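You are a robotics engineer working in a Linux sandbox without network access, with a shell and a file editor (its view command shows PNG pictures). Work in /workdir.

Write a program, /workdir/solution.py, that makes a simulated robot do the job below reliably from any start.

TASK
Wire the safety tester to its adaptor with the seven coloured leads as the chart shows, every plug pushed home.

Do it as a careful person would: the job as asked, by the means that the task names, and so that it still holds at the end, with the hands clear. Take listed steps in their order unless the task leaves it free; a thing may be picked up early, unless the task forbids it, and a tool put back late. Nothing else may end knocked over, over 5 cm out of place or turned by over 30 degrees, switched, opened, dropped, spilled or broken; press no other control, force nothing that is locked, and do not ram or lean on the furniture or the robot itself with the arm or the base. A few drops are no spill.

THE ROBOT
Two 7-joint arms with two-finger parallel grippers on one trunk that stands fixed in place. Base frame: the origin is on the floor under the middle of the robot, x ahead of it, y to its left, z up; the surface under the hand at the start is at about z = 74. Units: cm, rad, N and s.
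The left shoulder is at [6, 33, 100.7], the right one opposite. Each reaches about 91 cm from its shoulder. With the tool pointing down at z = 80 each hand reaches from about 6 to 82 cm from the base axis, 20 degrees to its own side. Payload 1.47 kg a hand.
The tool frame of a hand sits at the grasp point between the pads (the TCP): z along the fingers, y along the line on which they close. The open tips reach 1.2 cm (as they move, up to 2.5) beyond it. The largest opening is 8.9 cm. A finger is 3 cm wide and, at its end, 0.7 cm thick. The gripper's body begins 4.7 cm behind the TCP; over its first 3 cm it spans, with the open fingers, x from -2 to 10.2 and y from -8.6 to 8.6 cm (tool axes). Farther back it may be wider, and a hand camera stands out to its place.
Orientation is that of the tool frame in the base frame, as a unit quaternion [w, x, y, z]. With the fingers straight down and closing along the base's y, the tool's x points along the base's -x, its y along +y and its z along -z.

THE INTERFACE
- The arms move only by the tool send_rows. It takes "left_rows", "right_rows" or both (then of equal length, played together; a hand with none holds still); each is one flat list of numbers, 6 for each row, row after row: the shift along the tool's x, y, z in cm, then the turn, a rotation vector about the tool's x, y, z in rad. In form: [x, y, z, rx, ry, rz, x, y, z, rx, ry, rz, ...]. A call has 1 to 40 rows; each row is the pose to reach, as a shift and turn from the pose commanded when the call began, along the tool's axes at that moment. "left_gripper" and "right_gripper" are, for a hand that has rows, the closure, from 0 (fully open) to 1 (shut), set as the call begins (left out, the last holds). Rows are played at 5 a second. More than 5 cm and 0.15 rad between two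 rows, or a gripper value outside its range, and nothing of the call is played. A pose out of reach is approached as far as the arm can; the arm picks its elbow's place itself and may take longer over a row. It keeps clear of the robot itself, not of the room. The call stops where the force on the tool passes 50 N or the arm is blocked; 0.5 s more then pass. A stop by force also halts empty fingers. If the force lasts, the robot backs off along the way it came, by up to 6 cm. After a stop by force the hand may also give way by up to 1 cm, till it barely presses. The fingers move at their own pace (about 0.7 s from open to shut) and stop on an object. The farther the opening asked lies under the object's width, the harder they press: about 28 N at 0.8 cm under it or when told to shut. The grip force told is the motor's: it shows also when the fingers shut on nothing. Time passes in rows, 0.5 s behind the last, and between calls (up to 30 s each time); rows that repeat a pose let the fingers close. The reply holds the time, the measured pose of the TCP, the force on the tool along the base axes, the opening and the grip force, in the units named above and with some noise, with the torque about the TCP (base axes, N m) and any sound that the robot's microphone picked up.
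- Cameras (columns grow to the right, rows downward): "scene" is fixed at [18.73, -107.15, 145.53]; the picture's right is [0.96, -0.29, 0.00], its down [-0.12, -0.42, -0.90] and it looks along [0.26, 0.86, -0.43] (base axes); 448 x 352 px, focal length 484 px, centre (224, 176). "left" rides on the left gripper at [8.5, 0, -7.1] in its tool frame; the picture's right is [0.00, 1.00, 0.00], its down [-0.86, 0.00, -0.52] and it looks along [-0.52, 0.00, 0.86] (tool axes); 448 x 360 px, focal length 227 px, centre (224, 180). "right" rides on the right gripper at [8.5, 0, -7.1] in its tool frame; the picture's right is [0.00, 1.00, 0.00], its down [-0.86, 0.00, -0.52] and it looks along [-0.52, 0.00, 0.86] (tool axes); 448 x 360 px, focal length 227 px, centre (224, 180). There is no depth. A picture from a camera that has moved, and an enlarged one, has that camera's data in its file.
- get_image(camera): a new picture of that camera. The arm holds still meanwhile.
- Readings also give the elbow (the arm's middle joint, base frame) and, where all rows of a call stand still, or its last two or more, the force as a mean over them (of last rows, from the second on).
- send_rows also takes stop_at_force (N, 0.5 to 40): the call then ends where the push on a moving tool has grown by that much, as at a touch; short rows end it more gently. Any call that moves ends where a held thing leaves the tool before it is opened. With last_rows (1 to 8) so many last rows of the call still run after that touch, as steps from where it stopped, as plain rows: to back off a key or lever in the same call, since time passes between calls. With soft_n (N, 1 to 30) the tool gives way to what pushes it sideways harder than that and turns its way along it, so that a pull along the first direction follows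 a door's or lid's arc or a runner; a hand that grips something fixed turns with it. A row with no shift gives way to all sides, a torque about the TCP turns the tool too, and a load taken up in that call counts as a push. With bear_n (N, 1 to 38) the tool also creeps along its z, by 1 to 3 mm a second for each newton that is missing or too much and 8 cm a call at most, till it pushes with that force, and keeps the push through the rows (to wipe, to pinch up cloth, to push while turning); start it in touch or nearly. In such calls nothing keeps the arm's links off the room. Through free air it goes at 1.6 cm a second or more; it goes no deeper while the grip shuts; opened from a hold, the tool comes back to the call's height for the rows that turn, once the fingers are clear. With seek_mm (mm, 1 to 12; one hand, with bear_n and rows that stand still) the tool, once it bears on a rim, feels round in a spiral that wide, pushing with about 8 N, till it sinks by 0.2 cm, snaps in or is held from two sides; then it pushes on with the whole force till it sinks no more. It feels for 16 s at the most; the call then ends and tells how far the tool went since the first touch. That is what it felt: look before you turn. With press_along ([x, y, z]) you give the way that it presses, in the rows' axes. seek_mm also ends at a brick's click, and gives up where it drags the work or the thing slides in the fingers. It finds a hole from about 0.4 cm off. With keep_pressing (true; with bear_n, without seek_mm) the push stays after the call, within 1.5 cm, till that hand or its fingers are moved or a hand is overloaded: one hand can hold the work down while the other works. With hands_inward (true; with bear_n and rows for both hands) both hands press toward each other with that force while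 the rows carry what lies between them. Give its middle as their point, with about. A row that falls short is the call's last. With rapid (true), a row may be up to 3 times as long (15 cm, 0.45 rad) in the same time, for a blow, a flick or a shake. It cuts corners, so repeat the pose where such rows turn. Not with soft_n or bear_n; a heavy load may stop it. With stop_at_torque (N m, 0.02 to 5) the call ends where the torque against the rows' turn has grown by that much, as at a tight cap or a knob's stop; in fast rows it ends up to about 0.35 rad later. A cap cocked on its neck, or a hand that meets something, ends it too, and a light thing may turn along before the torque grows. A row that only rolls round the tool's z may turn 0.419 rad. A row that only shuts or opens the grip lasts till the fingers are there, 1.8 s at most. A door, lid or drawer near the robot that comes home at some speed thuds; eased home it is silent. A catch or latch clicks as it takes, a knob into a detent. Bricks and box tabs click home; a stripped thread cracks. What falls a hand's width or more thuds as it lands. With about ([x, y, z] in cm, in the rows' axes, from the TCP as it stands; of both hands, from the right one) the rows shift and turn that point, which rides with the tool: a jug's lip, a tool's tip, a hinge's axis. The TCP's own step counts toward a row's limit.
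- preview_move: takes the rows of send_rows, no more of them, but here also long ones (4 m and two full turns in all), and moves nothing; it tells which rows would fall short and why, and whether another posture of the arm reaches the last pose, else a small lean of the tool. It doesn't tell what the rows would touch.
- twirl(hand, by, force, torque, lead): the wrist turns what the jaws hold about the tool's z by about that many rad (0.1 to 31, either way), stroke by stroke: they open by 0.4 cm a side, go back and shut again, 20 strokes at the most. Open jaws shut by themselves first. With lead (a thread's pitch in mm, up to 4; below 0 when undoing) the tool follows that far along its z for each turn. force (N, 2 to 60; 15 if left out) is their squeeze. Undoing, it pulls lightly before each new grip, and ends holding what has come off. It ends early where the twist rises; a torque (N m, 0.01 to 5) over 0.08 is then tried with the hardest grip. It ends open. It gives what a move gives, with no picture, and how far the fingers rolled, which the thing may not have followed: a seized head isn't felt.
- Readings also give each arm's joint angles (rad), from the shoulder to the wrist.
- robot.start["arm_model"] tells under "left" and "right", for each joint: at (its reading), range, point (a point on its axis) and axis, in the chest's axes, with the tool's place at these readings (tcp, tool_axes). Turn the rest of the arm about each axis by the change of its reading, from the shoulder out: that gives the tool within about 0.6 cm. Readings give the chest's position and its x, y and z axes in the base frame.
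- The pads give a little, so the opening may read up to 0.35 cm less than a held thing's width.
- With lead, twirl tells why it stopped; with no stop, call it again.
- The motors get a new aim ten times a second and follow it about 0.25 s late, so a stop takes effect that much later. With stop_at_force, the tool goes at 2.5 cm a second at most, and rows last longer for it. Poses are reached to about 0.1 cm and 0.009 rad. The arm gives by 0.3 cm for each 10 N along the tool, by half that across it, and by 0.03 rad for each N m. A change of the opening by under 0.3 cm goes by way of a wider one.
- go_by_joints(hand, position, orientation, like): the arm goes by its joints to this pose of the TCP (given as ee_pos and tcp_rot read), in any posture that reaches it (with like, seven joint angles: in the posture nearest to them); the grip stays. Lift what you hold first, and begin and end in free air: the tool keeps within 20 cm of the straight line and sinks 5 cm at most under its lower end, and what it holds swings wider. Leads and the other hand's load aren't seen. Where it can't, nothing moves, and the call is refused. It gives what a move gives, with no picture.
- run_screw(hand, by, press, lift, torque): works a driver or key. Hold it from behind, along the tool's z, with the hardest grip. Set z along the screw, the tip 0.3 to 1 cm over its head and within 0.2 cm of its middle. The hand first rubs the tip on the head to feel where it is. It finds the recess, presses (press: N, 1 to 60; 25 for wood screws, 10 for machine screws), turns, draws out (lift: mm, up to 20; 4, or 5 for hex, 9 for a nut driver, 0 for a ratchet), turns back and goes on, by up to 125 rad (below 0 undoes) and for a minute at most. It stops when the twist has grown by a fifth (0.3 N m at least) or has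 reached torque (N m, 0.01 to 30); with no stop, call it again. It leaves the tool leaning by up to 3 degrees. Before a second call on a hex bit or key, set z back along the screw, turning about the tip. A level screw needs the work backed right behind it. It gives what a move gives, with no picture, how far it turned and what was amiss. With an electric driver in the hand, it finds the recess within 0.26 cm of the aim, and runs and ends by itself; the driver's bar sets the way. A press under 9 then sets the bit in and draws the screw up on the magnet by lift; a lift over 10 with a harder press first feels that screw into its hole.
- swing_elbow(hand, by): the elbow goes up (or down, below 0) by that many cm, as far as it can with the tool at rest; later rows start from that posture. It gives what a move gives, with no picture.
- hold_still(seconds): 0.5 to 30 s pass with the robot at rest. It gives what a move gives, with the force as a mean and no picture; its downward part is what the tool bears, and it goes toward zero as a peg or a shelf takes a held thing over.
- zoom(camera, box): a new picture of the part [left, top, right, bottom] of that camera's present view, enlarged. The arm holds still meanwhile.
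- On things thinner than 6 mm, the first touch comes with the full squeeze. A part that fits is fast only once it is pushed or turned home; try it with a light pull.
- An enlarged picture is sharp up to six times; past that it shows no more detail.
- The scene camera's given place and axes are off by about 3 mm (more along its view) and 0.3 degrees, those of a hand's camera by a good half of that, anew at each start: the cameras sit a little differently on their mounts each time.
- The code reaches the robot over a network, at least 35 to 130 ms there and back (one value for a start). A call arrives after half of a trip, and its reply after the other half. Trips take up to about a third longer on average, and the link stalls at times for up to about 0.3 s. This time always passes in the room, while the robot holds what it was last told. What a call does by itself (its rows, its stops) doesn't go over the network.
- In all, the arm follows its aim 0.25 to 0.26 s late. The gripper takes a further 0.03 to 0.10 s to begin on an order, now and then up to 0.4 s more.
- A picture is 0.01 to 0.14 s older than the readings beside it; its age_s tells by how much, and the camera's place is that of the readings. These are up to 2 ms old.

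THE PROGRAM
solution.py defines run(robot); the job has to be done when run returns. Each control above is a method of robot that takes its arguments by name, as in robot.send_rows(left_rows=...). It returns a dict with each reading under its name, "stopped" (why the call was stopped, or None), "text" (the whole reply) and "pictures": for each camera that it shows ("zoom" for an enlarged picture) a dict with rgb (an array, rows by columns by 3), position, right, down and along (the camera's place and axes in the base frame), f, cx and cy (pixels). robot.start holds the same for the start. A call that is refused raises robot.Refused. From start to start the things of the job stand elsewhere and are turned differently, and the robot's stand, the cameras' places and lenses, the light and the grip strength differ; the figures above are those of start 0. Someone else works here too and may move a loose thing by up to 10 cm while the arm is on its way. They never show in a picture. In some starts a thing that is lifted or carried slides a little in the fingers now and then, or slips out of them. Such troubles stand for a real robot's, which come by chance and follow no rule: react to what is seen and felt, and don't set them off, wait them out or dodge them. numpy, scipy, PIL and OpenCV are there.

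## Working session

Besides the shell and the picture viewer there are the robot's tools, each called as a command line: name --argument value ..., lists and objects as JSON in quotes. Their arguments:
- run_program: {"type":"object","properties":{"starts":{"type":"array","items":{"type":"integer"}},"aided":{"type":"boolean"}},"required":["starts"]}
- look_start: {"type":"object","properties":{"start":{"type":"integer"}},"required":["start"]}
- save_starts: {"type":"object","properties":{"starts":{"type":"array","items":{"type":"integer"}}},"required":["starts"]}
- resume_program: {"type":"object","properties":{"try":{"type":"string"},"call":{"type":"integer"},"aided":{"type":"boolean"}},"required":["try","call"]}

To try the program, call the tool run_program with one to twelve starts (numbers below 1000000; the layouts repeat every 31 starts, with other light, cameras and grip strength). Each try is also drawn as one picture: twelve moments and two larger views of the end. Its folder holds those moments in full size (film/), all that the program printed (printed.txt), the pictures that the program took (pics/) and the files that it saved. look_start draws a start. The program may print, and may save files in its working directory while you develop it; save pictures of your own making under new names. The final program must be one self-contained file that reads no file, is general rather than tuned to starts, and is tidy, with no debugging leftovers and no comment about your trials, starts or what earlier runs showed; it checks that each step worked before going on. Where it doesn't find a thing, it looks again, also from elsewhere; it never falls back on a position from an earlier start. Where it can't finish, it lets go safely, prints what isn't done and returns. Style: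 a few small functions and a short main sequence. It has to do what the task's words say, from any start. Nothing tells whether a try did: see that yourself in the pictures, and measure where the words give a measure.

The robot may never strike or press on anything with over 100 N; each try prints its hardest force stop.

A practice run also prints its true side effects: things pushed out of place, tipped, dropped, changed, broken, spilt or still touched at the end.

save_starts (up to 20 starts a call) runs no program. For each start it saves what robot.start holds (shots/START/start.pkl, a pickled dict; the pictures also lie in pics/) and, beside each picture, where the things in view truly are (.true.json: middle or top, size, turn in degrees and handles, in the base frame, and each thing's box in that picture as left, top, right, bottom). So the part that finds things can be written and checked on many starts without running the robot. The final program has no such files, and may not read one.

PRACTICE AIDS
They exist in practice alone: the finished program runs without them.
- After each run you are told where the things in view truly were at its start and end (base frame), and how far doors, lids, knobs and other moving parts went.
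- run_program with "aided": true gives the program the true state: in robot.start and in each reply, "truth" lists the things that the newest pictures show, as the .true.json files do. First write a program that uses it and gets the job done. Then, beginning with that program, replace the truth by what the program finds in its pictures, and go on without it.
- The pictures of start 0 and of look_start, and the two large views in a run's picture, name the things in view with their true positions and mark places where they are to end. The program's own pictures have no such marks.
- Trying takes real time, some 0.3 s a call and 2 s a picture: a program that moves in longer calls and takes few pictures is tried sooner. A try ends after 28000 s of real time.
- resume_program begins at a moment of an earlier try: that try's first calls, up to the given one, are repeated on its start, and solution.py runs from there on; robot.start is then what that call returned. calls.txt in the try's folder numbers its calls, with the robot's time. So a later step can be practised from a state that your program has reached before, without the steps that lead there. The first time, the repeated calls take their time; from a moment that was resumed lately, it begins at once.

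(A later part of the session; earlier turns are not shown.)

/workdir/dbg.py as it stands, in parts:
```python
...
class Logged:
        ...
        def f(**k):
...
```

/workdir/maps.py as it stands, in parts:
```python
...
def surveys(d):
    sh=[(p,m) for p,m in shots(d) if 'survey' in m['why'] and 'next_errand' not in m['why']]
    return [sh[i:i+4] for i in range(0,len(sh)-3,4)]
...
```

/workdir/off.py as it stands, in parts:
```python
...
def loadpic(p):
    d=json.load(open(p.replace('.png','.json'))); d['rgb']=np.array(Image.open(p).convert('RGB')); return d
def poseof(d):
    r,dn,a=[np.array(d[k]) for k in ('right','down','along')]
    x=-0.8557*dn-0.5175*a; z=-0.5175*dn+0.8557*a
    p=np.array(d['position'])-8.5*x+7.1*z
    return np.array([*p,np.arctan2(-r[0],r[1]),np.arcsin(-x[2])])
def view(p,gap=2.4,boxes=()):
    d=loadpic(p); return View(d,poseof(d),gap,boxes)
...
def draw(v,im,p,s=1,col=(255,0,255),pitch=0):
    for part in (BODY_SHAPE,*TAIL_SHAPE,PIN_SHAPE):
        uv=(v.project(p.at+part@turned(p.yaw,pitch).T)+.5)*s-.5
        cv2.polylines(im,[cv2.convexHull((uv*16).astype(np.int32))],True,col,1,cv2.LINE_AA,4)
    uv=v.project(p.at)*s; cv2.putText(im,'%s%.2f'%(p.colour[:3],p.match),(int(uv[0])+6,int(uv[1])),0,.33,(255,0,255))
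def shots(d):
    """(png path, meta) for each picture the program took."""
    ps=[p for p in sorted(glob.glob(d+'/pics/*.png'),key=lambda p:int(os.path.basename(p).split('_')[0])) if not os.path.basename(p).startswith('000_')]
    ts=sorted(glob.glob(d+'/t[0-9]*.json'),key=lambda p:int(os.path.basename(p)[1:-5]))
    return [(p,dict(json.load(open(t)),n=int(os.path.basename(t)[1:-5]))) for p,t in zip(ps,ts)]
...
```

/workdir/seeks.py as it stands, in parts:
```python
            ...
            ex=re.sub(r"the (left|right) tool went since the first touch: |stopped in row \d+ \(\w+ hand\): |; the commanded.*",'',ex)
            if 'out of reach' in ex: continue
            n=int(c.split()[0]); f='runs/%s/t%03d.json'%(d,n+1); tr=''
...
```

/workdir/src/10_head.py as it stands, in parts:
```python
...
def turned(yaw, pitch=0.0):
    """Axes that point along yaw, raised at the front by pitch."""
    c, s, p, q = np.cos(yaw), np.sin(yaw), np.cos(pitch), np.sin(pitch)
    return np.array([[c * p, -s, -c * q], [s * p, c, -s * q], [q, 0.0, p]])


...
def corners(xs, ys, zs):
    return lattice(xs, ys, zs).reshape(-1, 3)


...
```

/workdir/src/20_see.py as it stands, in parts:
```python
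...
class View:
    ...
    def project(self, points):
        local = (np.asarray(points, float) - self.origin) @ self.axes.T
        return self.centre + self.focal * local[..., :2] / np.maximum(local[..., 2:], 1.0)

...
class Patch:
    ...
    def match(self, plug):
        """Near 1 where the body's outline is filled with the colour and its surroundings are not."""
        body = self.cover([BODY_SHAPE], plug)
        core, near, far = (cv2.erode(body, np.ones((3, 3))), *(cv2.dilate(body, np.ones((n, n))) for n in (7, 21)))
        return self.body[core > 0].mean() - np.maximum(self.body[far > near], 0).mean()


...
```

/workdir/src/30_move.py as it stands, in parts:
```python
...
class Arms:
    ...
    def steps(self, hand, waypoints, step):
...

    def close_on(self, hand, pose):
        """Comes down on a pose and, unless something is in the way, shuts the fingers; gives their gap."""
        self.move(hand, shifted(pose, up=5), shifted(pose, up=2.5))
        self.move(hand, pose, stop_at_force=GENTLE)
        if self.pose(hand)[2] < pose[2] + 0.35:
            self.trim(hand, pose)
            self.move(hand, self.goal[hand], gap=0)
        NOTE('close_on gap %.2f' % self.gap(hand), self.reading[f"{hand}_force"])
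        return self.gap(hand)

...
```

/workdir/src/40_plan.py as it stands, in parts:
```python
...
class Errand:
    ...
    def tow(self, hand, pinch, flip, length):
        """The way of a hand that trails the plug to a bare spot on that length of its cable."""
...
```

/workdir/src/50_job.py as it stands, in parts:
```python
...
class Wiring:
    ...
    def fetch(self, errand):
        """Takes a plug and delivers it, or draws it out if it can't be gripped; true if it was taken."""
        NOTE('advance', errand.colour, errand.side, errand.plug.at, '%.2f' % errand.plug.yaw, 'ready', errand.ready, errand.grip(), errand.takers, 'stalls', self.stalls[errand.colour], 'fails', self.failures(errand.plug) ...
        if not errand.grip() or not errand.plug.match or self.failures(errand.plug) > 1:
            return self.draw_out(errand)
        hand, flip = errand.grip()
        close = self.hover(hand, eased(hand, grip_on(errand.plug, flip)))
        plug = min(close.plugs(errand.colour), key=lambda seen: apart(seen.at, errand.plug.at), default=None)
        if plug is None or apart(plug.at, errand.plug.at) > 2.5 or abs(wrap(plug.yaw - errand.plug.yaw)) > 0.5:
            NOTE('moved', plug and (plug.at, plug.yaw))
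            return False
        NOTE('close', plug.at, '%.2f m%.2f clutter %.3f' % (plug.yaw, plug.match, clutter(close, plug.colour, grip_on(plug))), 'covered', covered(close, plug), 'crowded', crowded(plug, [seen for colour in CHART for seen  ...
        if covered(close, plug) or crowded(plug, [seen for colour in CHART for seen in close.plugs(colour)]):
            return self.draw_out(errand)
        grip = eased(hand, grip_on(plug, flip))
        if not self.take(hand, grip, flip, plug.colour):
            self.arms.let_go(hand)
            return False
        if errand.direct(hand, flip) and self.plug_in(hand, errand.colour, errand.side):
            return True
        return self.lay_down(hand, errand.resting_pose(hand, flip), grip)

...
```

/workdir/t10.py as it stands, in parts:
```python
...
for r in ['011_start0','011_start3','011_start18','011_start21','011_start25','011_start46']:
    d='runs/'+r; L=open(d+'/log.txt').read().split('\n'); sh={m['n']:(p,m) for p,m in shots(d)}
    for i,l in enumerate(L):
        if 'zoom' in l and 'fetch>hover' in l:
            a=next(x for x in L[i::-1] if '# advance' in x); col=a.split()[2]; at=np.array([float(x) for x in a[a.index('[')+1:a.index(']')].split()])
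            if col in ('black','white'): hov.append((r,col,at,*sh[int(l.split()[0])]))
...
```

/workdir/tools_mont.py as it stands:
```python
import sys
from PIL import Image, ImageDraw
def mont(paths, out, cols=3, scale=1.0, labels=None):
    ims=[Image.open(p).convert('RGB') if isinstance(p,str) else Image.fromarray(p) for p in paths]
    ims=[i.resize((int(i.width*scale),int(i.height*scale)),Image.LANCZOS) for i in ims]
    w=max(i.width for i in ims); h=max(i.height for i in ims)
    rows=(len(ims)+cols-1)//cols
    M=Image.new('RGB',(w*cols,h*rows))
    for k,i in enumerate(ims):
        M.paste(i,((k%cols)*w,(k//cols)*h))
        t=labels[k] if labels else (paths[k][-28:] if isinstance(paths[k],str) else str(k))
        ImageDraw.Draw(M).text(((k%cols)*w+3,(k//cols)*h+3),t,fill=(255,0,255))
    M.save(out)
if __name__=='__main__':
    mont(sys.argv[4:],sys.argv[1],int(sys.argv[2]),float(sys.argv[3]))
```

```bash
cd /workdir && cat > brief.py <<'E'
"""python3 brief.py RUN [first last]: one line a step"""
import sys,re
L=open('runs/'+sys.argv[1]+'/log.txt').read().split('\n'); steps=[]; n=0
def nums(s): return [float(x) for x in re.findall(r'-?\d+\.?\d*(?:e-?\d+)?',s)]
for l in L:
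    if re.match(r'\d+ ',l):
        n=int(l.split()[0])
        if steps:
            if 'heard: pop' in l: steps[-1]+=' POP@%d'%n
            if 'thud' in l: steps[-1]+=' THUD@%d'%n
            if ' go_b ' in l: steps[-1]+=' MEND'
            if 'out of reach' in l: steps[-1]+=' REACH@%d'%n
            if 'left the tool' in l: steps[-1]+=' SLIP@%d'%n
            if 'changed by as much' in l: steps[-1]+=' touch@%d(%s)'%(n,l.split()[3].replace('>approach','').split('>')[-2])
            if re.search(r"passed its limit|blocked",l): steps[-1]+=' STOP@%d(%s)'%(n,l.split()[3][-18:])
        continue
    w=l.split()
    if len(w)<2: continue
    k=w[1]
    if k=='loose': steps.append('%d/%d'%(len(steps),n))
    elif k=='advance':
        v=nums(l[l.index('['):]); f=w[w.index('for')+1]; g=re.search(r"\('(\w)\w+', ([\d.]+)\)",l)
        steps[-1]+=' %s>%s (%.0f,%.0f %.1f)%s'%(w[2][:3],w[3][0].upper(),v[0],v[1],v[3],' for '+f[:3] if f!=w[2] else '' if 'ready True' in l else ' nr')+(' '+g[1]+('f' if g[2]!='0' else '') if g else ' nohand')+(' T' if 'tangled True' in l else '')
    elif k=='close': steps[-1]+=(' COVERED' if 'covered True' in l else '')+(' CROWDED' if 'crowded True' in l else '')
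    elif k=='moved': steps[-1]+=' moved'+('None' if 'None' in l else '')
    elif k=='close_on':
        v=nums(l)
        if not 1.1<v[0]<1.3: steps[-1]+=' g%.2f'%v[0]
    elif k=='held': steps[-1]+='' if float(w[3])>.4 else ' own%s'%w[3]
    elif k=='seek': v=nums(l); steps[-1]+='' if 'True' in l else ' noseek(%.1f,%.1f,%.1f)'%tuple(v[:3])
    elif k=='seated': steps[-1]+=' HOME'
    elif k=='lay_down': v=nums(l); steps[-1]+=' lay(None)' if 'None' in l else ' lay(%.0f,%.0f %.1f)'%(v[0],v[1],v[3])+('' if 'True' in l else 'FAILED')
    elif k=='lost': steps[-1]+=' LOST g%s'%w[6]
    elif k=='draw_out': steps[-1]+=' draw[%s]'%w[3]+(' none' if 'None' in l else '')
    elif k=='towed': v=nums(l); steps[-1]+=(' tow(%.0f,%.0f)'%(v[1],v[2]) if w[2]=='True' else ' notow e%.1f'%v[0])
    elif k=='far': steps[-1]+=' FAR'+('None' if 'None' in l else '')
    elif k=='hooked': steps[-1]+=' HOOK'
    elif k=='press': steps[-1]+=' P' if 1<float(w[5])<1.35 else ' PRESS(%s %s %s)'%(w[2],w[3],w[5])
a,z=(int(sys.argv[2]),int(sys.argv[3])) if len(sys.argv)>2 else (0,99)
print('\n'.join(steps[a:z]))
E
for s in 0 3 4 7 9 13 16 18 21 25; do echo "$s steps $(python3 brief.py 014_start$s | wc -l) $(grep -E '^[0-9]+ t' runs/014_start$s/log.txt | tail -1 | cut -d' ' -f2,3)"; done; python3 brief.py 014_start18 0 45; python3 maps.py 014_start18 0 24
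```

```text
0 steps 33 t1043.5 r1610(1.9)
3 steps 20 t584.4 r855(1.4)
4 steps 45 t1280.5 r1818(1.7)
7 steps 23 t710.1 r1397(2.7)
9 steps 19 t552.1 r810(2.3)
13 steps 27 t795.3 r1013(1.7)
16 steps 70 t1179.3 r1880(1.9)
18 steps 70 t2012.2 r2747(1.2)
21 steps 45 t1358.5 r2173(1.3)
25 steps 35 t942.1 r1190(1.5)
0/14 gre>R (61,15 0.5) for bro l lay(45,8 -0.4)
1/30 yel>L (58,-14 -0.3) for bro r lay(46,16 0.7)
2/46 whi>L (56,5 0.2) for bro l lay(41,19 0.7)
3/61 whi>R (56,2 0.2) for bro l lay(44,-17 -0.7)
4/77 bro>L (58,-6 0.1) l HOME
5/95 bro>R (58,-11 -0.7) r HOME
6/113 whi>R (51,-8 -2.4) for red r CROWDED draw[8] g0.24 tow(40,3)
7/129 red>L (49,-11 -0.0) l CROWDED draw[8] touch@135(close_on) g2.39 notow e1.0
8/142 red>L (49,-11 -0.0) l CROWDED draw[8] touch@148(close_on) g0.69 notow e1.0
9/157 FAR red>R (34,-17 -2.7) r draw[8] g0.29 tow(54,-20)
10/182 red>L (49,-10 -0.2) l draw[8] touch@186(close_on) g0.07 notow e0.9
11/195 FAR red>L (51,-10 0.1) l draw[8] g0.21 tow(39,12)
12/219 red>L (43,1 -1.2) r lay(48,23 0.7)
13/236 red>L (48,23 0.7) l g2.40
14/247 red>L (48,23 0.7) l g2.40
15/258 red>L (48,23 0.7) l draw[8] g2.40 notow e1.0
16/269 FAR red>L (49,24 0.8) l draw[8] g2.40 notow e1.0
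17/290 red>L (48,23 0.7) l g2.40
18/301 red>L (48,23 0.7) l g2.40
19/312 red>L (48,23 0.7) l draw[8] g2.40 notow e1.0
20/323 blu>L (75,-39 -0.5) nr r lay(41,-7 0.4)
21/338 blu>R (65,-37 -0.8) r HOME
22/356 blu>L (42,-6 0.5) l g2.40
23/367 blu>L (42,-6 0.5) l g2.40
24/378 blu>L (42,-6 0.5) l draw[8] g2.40 notow e1.0
25/389 FAR blu>L (43,-5 0.7) l draw[8] g2.40 notow e1.0
26/410 blu>L (42,-6 0.6) l g2.40
27/421 blu>L (42,-6 0.5) l g2.40
28/432 blu>L (42,-6 0.6) l draw[8] g0.24 tow(51,12) MEND
29/449 yel>R (58,-2 -1.1) for blu r T COVERED draw[8] g2.40 notow e1.0
30/462 blu>L (46,7 -2.9) l g2.40
31/475 blu>L (46,7 -2.9) l HOME MEND
32/496 red>L (57,-3 -0.1) for yel r T COVERED CROWDED draw[8] touch@502(close_on) g0.32 tow(41,-11)
33/512 red>R (46,-8 0.5) for yel r T lay(44,-13 -0.7)
34/528 yel>L (47,15 0.2) l T COVERED CROWDED draw[8] g0.23 tow(44,-9) MEND
35/544 yel>L (42,2 1.7) l T COVERED draw[8] g0.17 tow(52,12)
36/561 yel>L (45,7 -2.5) l T noseek(-0.2,-0.2,-0.1) STOP@578(h>plug_in>push>ask) HOME touch@579(let_go) P P P P P
37/625 yel>R (57,-3 -0.7) r T g1.30 touch@633(take)
38/640 yel>R (56,-2 -0.8) r T draw[6] touch@644(close_on) g2.41 notow e0.4
39/651 FAR yel>R (57,-3 -0.7) r T draw[8] touch@665(close_on) g2.38 notow e1.0
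40/672 yel>R (56,-2 -0.7) r T touch@680(take)
41/687 FAR yel>R (57,-3 -0.8) r T draw[8] touch@701(close_on) g2.37 notow e1.0
42/708 yel>R (55,-2 -0.6) r T touch@716(carry) LOST g1.18 touch@717(carry) touch@718(carry) lay(48,-20 -0.7)FAILED
43/725 yel>R (54,-3 -0.3) r T draw[8] touch@729(close_on) g0.42 touch@732(draw_out) tow(48,-3)
44/739 yel>R (52,-5 -0.3) r T COVERED draw[8] g0.28 touch@747(draw_out) tow(47,-5)
89
```

View /workdir/tmp/a.png

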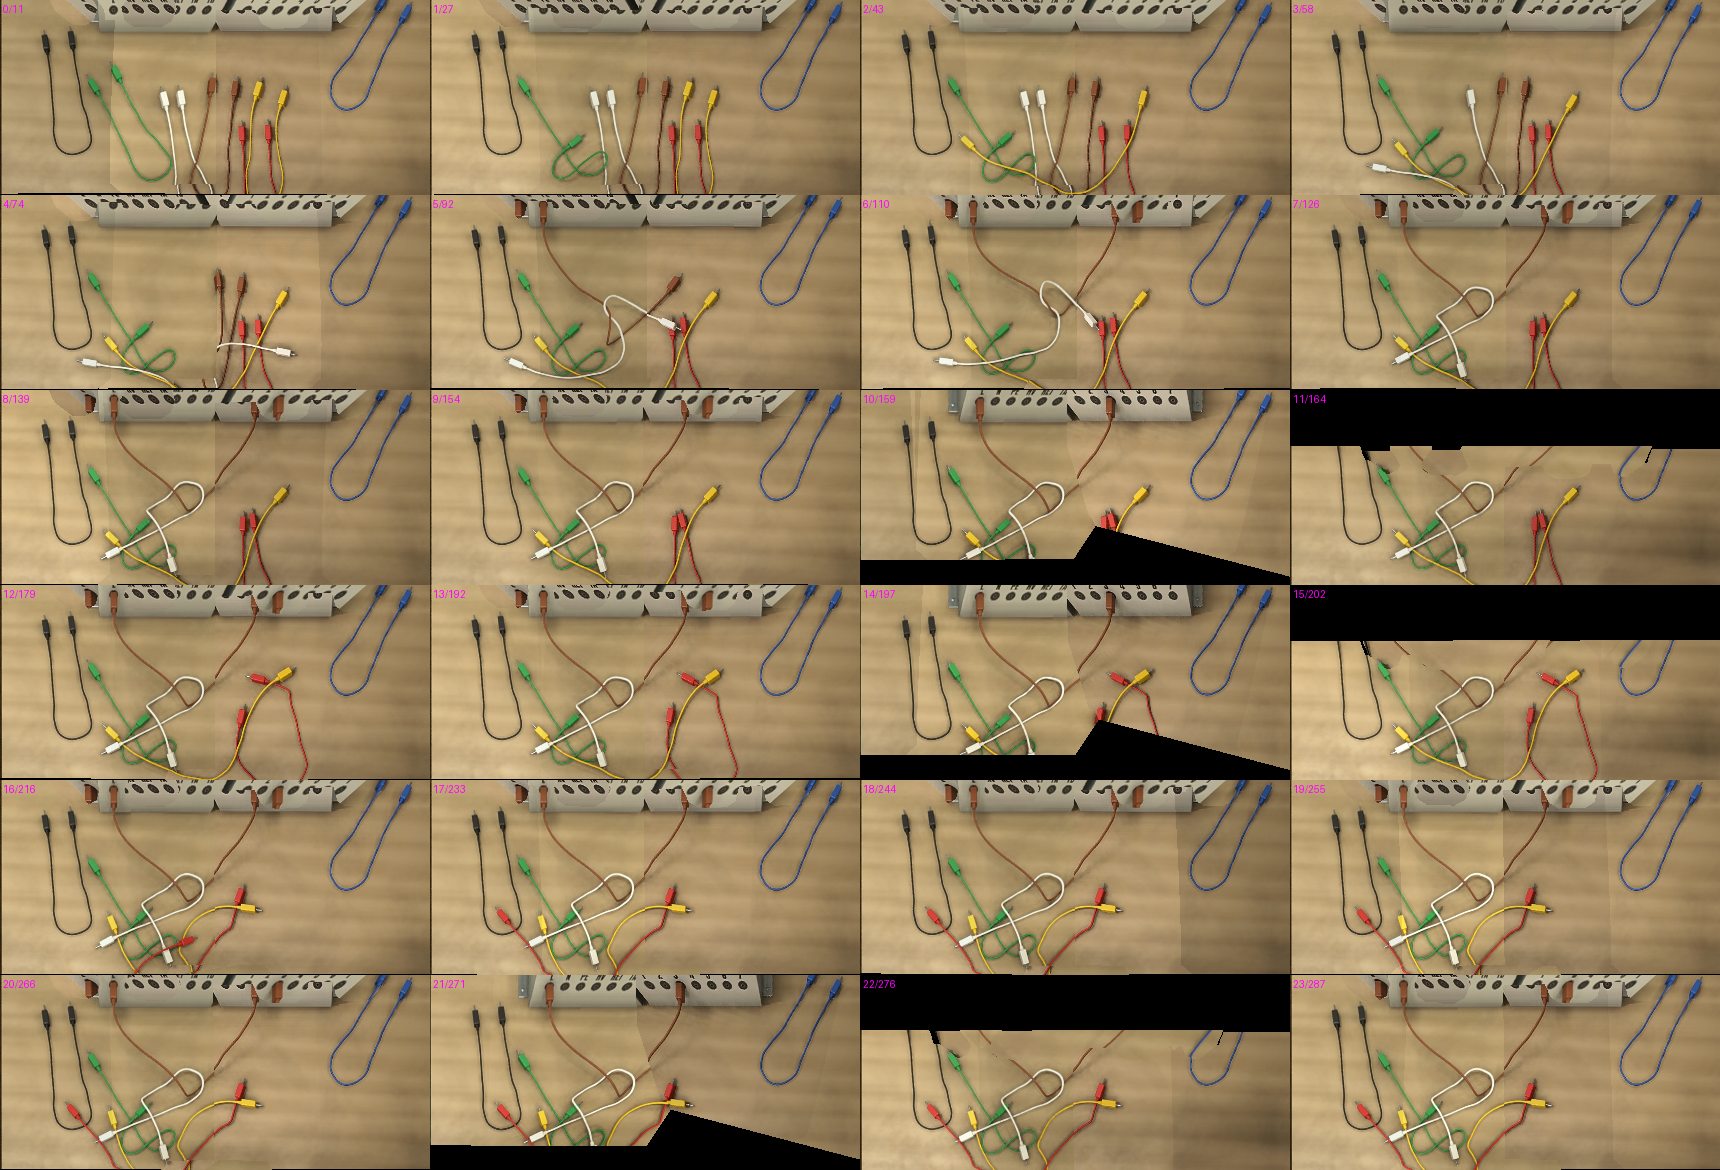

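```bash
cd /workdir && grep -E '^(23[7-9]|24[0-3]) ' runs/014_start18/log.txt | cut -c1-260; grep -E '^(57[5-9]) ' runs/014_start18/log.txt | cut -c1-420; python3 brief.py 014_start16 0 34
```

```text
237 t393.8 r633(1.6) complete>step>fetch>hover>approach>ask send n7  l [47.4, 22.18, 86.85] y0.70 F[0.5, -0.4, -0.5] g2.40 j [ 0.   2.3 -2.2] 
238 zoom {'camera': 'left', 'box': [112, 60, 336, 240]} complete>step>fetch>hover>inspect>ask
239 t395.4 r635(0.9) complete>step>fetch>take>close_on>ask send n3  l [47.49, 22.13, 79.96] y0.66 F[0.1, -1.6, -0.2] g2.40 j [ 0.   2.4 -2.2] 
240 t396.9 r636(0.9) complete>step>fetch>take>close_on>ask send n1 {'stop_at_force': 5} l [47.67, 22.23, 77.45] y0.66 F[-0.1, -0.2, -0.3] g2.40 j [ 0.   2.4 -2.2] 
241 t397.7 r637(0.5) complete>step>fetch>let_go>ask send n1  l [47.65, 22.23, 77.44] y0.66 F[-0.1, 0.4, 0.3] g2.40 j [ 0.   2.4 -2.2] 
242 t403.9 r640(3.2) complete>step>fetch>let_go>ask send n4 {'stop_at_force': 5} l [47.67, 22.35, 91.61] y0.66 F[-0.6, 0.0, -0.1] g2.40 j [-0.   2.3 -2.2] 
243 t405.8 r641(1.1) complete>step>survey>ask send n7  l [40.48, 15.76, 110.4] y-0.01 F[0.3, -0.4, 0.1] g2.40 j [ 0.2  2.1 -2.7] | r [40.66, -26.11, 110.14] y0.00 F[0.3, -0.4, 0.0] g2.41 j [ 0.1  2.2 -3. ] 
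575 t991.2 r1416(26.0) te>step>fetch>plug_in>carry>approach>ask send n23 {'stop_at_force': 5} l [54.97, 4.98, 90.93] y-4.66 F[0.1, 0.2, -0.5] g1.26 j [ 0.4  1.7 -1. ] 
576 t998.9 r1445(29.1) te>step>fetch>plug_in>carry>approach>ask send n18 {'stop_at_force': 5} l [64.55, 1.34, 80.81] y-0.00 F[0.4, -0.8, 0.3] g1.21 j [ 0.3  1.2 -2.5] 
577 t1017.0 r1488(43.0) complete>step>fetch>plug_in>push>ask send n3 {'bear_n': 17, 'press_along': [-1, 0, 0], 'seek_mm': 7} l [66.64, 1.16, 80.69] y0.01 F[0.6, -3.0, 0.7] g1.21 j [ 0.4  0.9 -2.5] ['the left tool went since the first touch: [0.51, -0.2, 0.0]']
578 t1019.7 r1496(7.8) complete>step>fetch>plug_in>push>ask send n8 {'bear_n': 22, 'press_along': [-1, 0, 0]} l [67.22, 1.31, 80.33] y0.01 F[0.7, -0.8, -0.5] g1.21 j [ 0.3  0.9 -2.5] ['heard: snap', 'stopped in row 8 (left hand): the force on the tool passed its limit at 50 N (the readings are from after the stop); the commanded pose is now the measured one']
579 t1020.7 r1498(1.9) complete>step>fetch>plug_in>let_go>ask send n1 {'stop_at_force': 5} l [67.24, 1.3, 80.34] y0.01 F[-0.7, -0.2, -0.4] g1.99 j [ 0.3  0.9 -2.5] ["stopped in row 1 (left hand): the force on the tool changed by as much as was asked; the commanded pose now lies on the row's line, as far along as the tool got"]
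0/13 bro>L (54,-13 -0.4) for yel r lay(39,0 0.4)
1/29 bro>R (51,-19 -0.6) for yel r lay(42,-29 -0.7)
2/45 whi>R (58,-7 -0.3) for yel r lay(38,-32 -0.7)
3/61 yel>L (51,-23 -0.2) r HOME
4/77 yel>R (49,-28 -0.2) r HOME
5/93 whi>L (59,-2 -0.0) for gre r lay(39,1 0.4)
6/108 gre>R (55,2 0.2) r HOME
7/124 bro>L (49,-15 0.9) for gre l T COVERED draw[8] g0.22 tow(37,9)
8/140 gre>L (40,4 1.5) l COVERED draw[8] touch@146(close_on) g0.32 tow(45,-10)
9/156 gre>L (40,3 1.5) l noseek(-0.6,-0.0,0.2) HOME touch@168(let_go) HOOK
10/175 red>L (58,-35 0.3) for whi nohand draw[8] touch@179(close_on) g0.30 tow(34,-17) MEND
11/191 whi>R (40,-26 -2.6) r HOME MEND
12/211 whi>L (64,3 2.4) nohand draw[0] none
13/216 whi>L (64,3 2.4) nohand draw[0] none
14/221 whi>L (64,3 2.4) nohand draw[0] none
15/226 whi>L (72,-39 0.0) nohand draw[0] none
16/236 whi>L (72,-39 0.0) nohand draw[0] none
17/246 whi>L (72,-39 0.0) nohand draw[0] none
18/256 FAR whi>L (63,5 1.1) nohand draw[0] none
19/271 FAR whi>L (63,5 1.1) nohand draw[0] none
20/286 FAR whi>L (63,5 1.1) nohand draw[0] none
21/301 FAR whi>L (63,5 1.1) nohand draw[0] none
22/316 FAR whi>L (63,5 1.1) nohand draw[0] none
23/331 bro>L (35,7 1.3) l T HOME
24/349 bro>R (41,-15 -1.0) r T HOME
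25/372 red>L (38,-17 -0.1) r noseek(-0.3,0.1,0.3) HOME touch@384(let_go) HOOK
26/391 red>R (54,-38 -0.9) r HOME
27/407 blu>R (47,-48 0.1) nr rf T lay(43,-42 2.4)
28/424 blu>R (44,-43 -0.6) nr r T lay(43,-37 -0.7)
29/439 blu>L (49,-23 0.7) nr rf T lay(39,-11 3.8)
30/454 blu>R (44,-37 -0.7) r T HOME
31/470 blu>L (40,-10 1.0) l T HOME
32/488 bla>R (48,6 0.1) nr l lay(39,-13 -0.7)
33/503 bla>L (48,11 0.3) r HOME
```

```bash
cd /workdir && sed -i "s/if 'survey' in m\['why'\] and 'next_errand' not in m\['why'\]/if 'survey' in m['why'] and '_errand' not in m['why']/" maps.py && for s in 0 4 21; do echo "== $s"; python3 brief.py 014_start$s | grep -v 'g2.[34]' | sed 's/^\([0-9]*\)\/[0-9]*/\1/' | tr '\n' ';'; echo; done; python3 maps.py 014_start16 0 12
```

```text
== 0
0 gre>R (56,26 -0.0) for bro l lay(38,11 -0.4);1 yel>L (55,-3 0.3) for bro r lay(39,17 0.7);2 whi>L (56,20 -0.0) for bro l lay(42,23 0.7);3 whi>R (56,15 -0.1) for bro l lay(39,-3 -0.4);4 bro>L (54,9 0.1) l HOME;5 bro>R (55,4 -0.3) r HOME;6 yel>L (40,17 1.2) l HOME;7 whi>R (48,-5 -1.3) for yel r lay(41,-8 -0.7);8 red>L (59,-12 -0.1) for yel r lay(40,15 0.7);9 yel>R (53,1 -1.1) r T HOME;10 red>L (45,9 1.8) l g1.64;11 red>L (45,9 1.8) l g1.69;12 red>L (45,9 1.8) l draw[8] g0.24 tow(37,-2);13 red>L (37,-1 1.8) l g1.66;14 red>L (36,-1 1.8) l g1.68;15 red>L (36,-1 1.8) l draw[8] g0.25 tow(45,6);16 red>L (46,7 2.5) l noseek(-0.6,-0.2,1.0) lay(38,2 0.7);18 red>L (40,4 1.5) l HOME;19 whi>R (49,-2 -1.2) for red r T g1.32 touch@343(carry) lay(42,-10 -0.7)FAILED;20 whi>R (50,-3 -1.3) for red r T lay(42,-11 -0.7);21 red>R (54,-11 -0.2) r HOME;22 whi>L (46,26 1.3) l T HOME;23 whi>R (44,-12 -1.7) r T HOME;24 gre>L (57,31 0.1) l HOME;25 gre>R (40,10 -0.9) r HOME MEND;26 bla>R (58,39 -0.1) nr lf lay(38,13 2.4);27 bla>L (58,44 0.6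) l HOME;28 bla>R (39,12 -1.2) r HOME;29 blu>L (72,-26 -0.6) nr r lay(39,11 0.7);30 blu>R (60,-22 -0.9) nohand draw[8] g0.23 tow(35,-6);31 blu>R (44,-11 -0.6) l HOME;32 blu>L (39,13 0.5) l HOME;
== 4
0 bro>L (64,-3 -0.4) for yel nohand draw[8] g0.29 tow(43,16);1 bro>R (62,-7 -0.5) for yel r lay(44,-13 -0.7);2 red>L (54,-17 0.2) for yel r lay(43,3 0.4);3 whi>R (58,3 0.2) for yel l lay(46,-22 -0.7);4 yel>R (55,-11 -0.1) r HOME;5 yel>L (56,-5 0.3) l HOME;6 whi>L (56,8 0.2) for red l lay(43,-5 0.4);7 red>L (45,3 0.9) l HOME;8 whi>L (48,-4 0.9) for red l lay(43,-1 0.4);20 gre>R (63,15 0.2) nr l touch@313(close_on) lay(41,8 -0.4);21 gre>L (62,21 0.0) l HOME;22 gre>R (44,5 0.2) r HOME;23 bro>R (45,-13 -0.8) r T CROWDED draw[8] g0.18 tow(43,0);24 bro>R (43,-6 -1.8) r T g1.63;25 bro>R (44,-7 -1.8) r T g1.66;26 bro>R (44,-7 -1.7) r T draw[8] touch@406(close_on) g0.24 tow(42,-28);27 MEND FAR bro>R (34,-30 2.7) r T draw[8] g0.27 tow(53,-24);28 bro>L (43,-10 1.6) l T CROWDED draw[8] g0.27 tow(57,-5);29 bro>L (50,-6 -2.7) l T HOME;30 bro>R (47,-10 -2.3) r T HOME;32 whi>L (45,-3 0.8) r HOME;33 whi>R (50,-16 -0.8) r CROWDED draw[8] notow e0.2;34 whi>R (49,-16 -0.8) r CROWDED draw[8] notow e0.2;35 whi>R (49,-16 -0.8) r draw[8] notow e0.2 MEND;36 FAR whi>R (51,-17 -0.9) r draw[8] touch@577(close_on) g0.25 tow(38,6);37 whi>R (40,-5 -1.3) r HOME;38 blu>L (69,-36 -0.6) nr r lay(43,0 0.4);39 blu>R (59,-29 -0.8) r HOME;40 blu>L (45,1 0.7) l HOME;41 bla>R (62,26 0.2) nr l lay(43,2 -0.4);42 bla>L (61,31 0.6) l HOME;43 bla>R (45,2 -0.6) r HOME;44 red>R (46,-7 -0.8) r HOME;
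== 21
0 gre>R (52,14 0.2) for bro l lay(33,2 -0.4);1 yel>L (50,-12 -0.3) for bro r lay(33,1 0.7);2 whi>L (54,8 -0.2) for bro l lay(35,9 0.7);3 whi>R (52,2 0.0) for bro l lay(37,-21 -0.7);4 bro>L (50,-3 0.2) l HOME;5 bro>R (54,-7 0.4) r HOME;6 gre>R (39,-5 0.1) for yel r lay(33,-16 -0.7);7 yel>L (36,4 1.8) l CROWDED draw[8] g0.28 tow(40,17) MEND;8 yel>L (37,13 -3.0) l T CROWDED draw[8] g0.30 tow(35,1) MEND;9 gre>L (42,1 0.7) for yel l T COVERED draw[8] touch@168(close_on) g0.52 SLIP@171 tow(38,-2);10 gre>L (41,0 0.6) for yel r T COVERED draw[8] notow e0.3 MEND;11 gre>L (41,0 0.7) for yel r T draw[8] notow e0.2;12 yel>L (34,7 1.8) l T COVERED draw[8] notow e0.0;13 yel>L (34,7 1.8) l T COVERED draw[8] notow e0.0;14 yel>L (34,7 1.8) l T draw[8] notow e0.0;15 FAR yel>L (35,8 1.6) l T draw[8] notow e0.0;16 yel>L (34,7 1.8) l T COVERED draw[8] notow e0.0;17 yel>L (34,7 1.8) l T COVERED CROWDED draw[8] notow e0.0;18 yel>L (34,7 1.8) l T draw[8] notow e0.0;19 yel>L (49,-12 -1.0) for red r T lay(38,14 0.7);20 gre>L (50,9 0.5) for red l T touch@305(take);23 gre>L (51,9 0.5) for red l T draw[8] touch@342(close_on) g0.25 tow(30,-22);24 gre>L (36,-2 1.3) for red l T CROWDED draw[8] g0.20 tow(31,-22);25 red>L (50,-24 0.3) r HOME;26 red>R (52,-27 -1.2) r HOME;28 whi>R (41,-14 0.4) for gre r CROWDED draw[8] touch@422(close_on) g0.28 tow(30,-33);29 gre>L (36,-15 0.9) l T CROWDED draw[8] none;30 gre>L (36,-15 0.9) l T touch@443(close_on) HOME;31 gre>R (38,-19 -0.8) r T touch@461(close_on) HOME;32 whi>R (39,-13 1.1) l T touch@484(carry) lay(37,-22 -0.7)FAILED MEND;33 whi>L (40,-13 1.1) l T touch@498(close_on) noseek(0.1,0.0,-0.2) HOME touch@507(let_go);34 whi>R (45,-16 -2.3) r T HOME;35 bla>R (43,22 0.1) nr l lay(33,-12 -0.7);36 bla>L (43,26 1.1) l HOME;37 bla>R (35,-13 -1.1) r HOME;38 blu>L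 (52,-37 -0.1) nr r lay(34,3 0.7);39 blu>R (45,-29 -0.9) r HOME;40 blu>L (35,4 0.8) l HOME;41 yel>R (35,-7 -2.1) r T HOME;42 yel>L (33,6 2.1) l T g1.67;43 yel>L (33,6 2.1) l T draw[8] touch@669(close_on) g0.23 touch@672(draw_out) tow(41,-6) touch@674(let_go) HOOK touch@676(let_go) HOOK;44 yel>L (34,-4 2.9) l T HOME;
70
```

View /workdir/tmp/a.png

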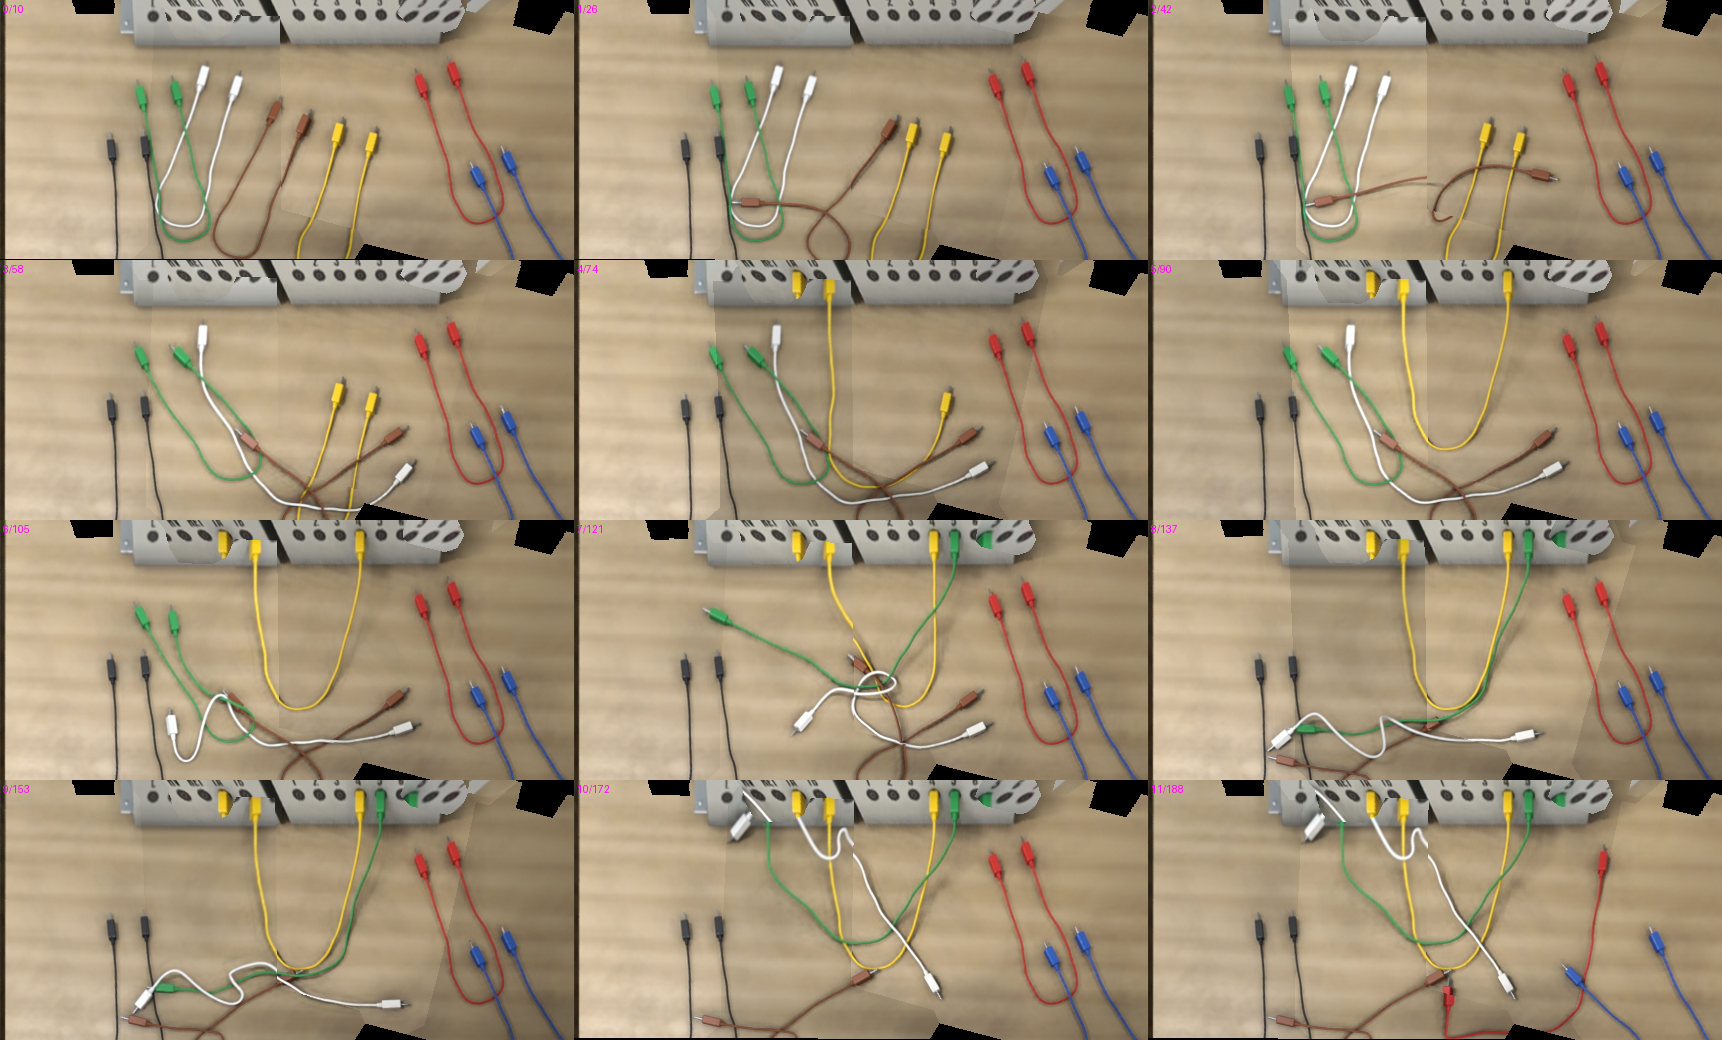

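```bash
cd /workdir && cat > t11.py <<'E'
"""hover pictures before a log note that matches a pattern"""
from off import *
from tools_mont import mont
import sys,re
out=[];lab=[]
for r in sys.argv[2:]:
    d='runs/'+r; L=open(d+'/log.txt').read().split('\n'); sh={m['n']:(p,m) for p,m in shots(d)}; seen=set()
    for i,l in enumerate(L):
        if re.search(sys.argv[1],l):
            z=next((x for x in L[i::-1] if 'zoom' in x and ('hover' in x or 'survey' in x)))
            if 'hover' not in z: continue
            n=int(z.split()[0]); a=next(x for x in L[i::-1] if '# advance' in x); col=a.split()[2]; at=np.array([float(x) for x in a[a.index('[')+1:a.index(']')].split()])
            key=(col,round(at[0]/4),round(at[1]/4))
            if key in seen: continue
            seen.add(key); p,m=sh[n]; v=view(p,m['gap']); im=v.rgb.astype(np.uint8).copy(); q=poseof(loadpic(p))
            for sd in (1,-1):
                uv=v.project(np.array([q[0],q[1],74.3])+corners((-1.5,1.5),(sd*1.2,sd*1.9),0)[[0,1,3,2]]@turned(q[3]).T); cv2.polylines(im,[np.int32(uv)],True,(255,0,255),1)
            out.append(im); lab.append('%s %d %s %s'%(r[4:],n,col,l.strip()[2:34]))
mont(out[:20],'tmp/a.png',5,0.76,lab); print(len(out))
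E
python3 t11.py 'towed False evidence 0\.[0-4]|close_on gap 1\.[4-9]' 014_start0 014_start4 014_start21 014_start25 014_start13 014_start7 014_start18 014_start16
```

```text
14
```

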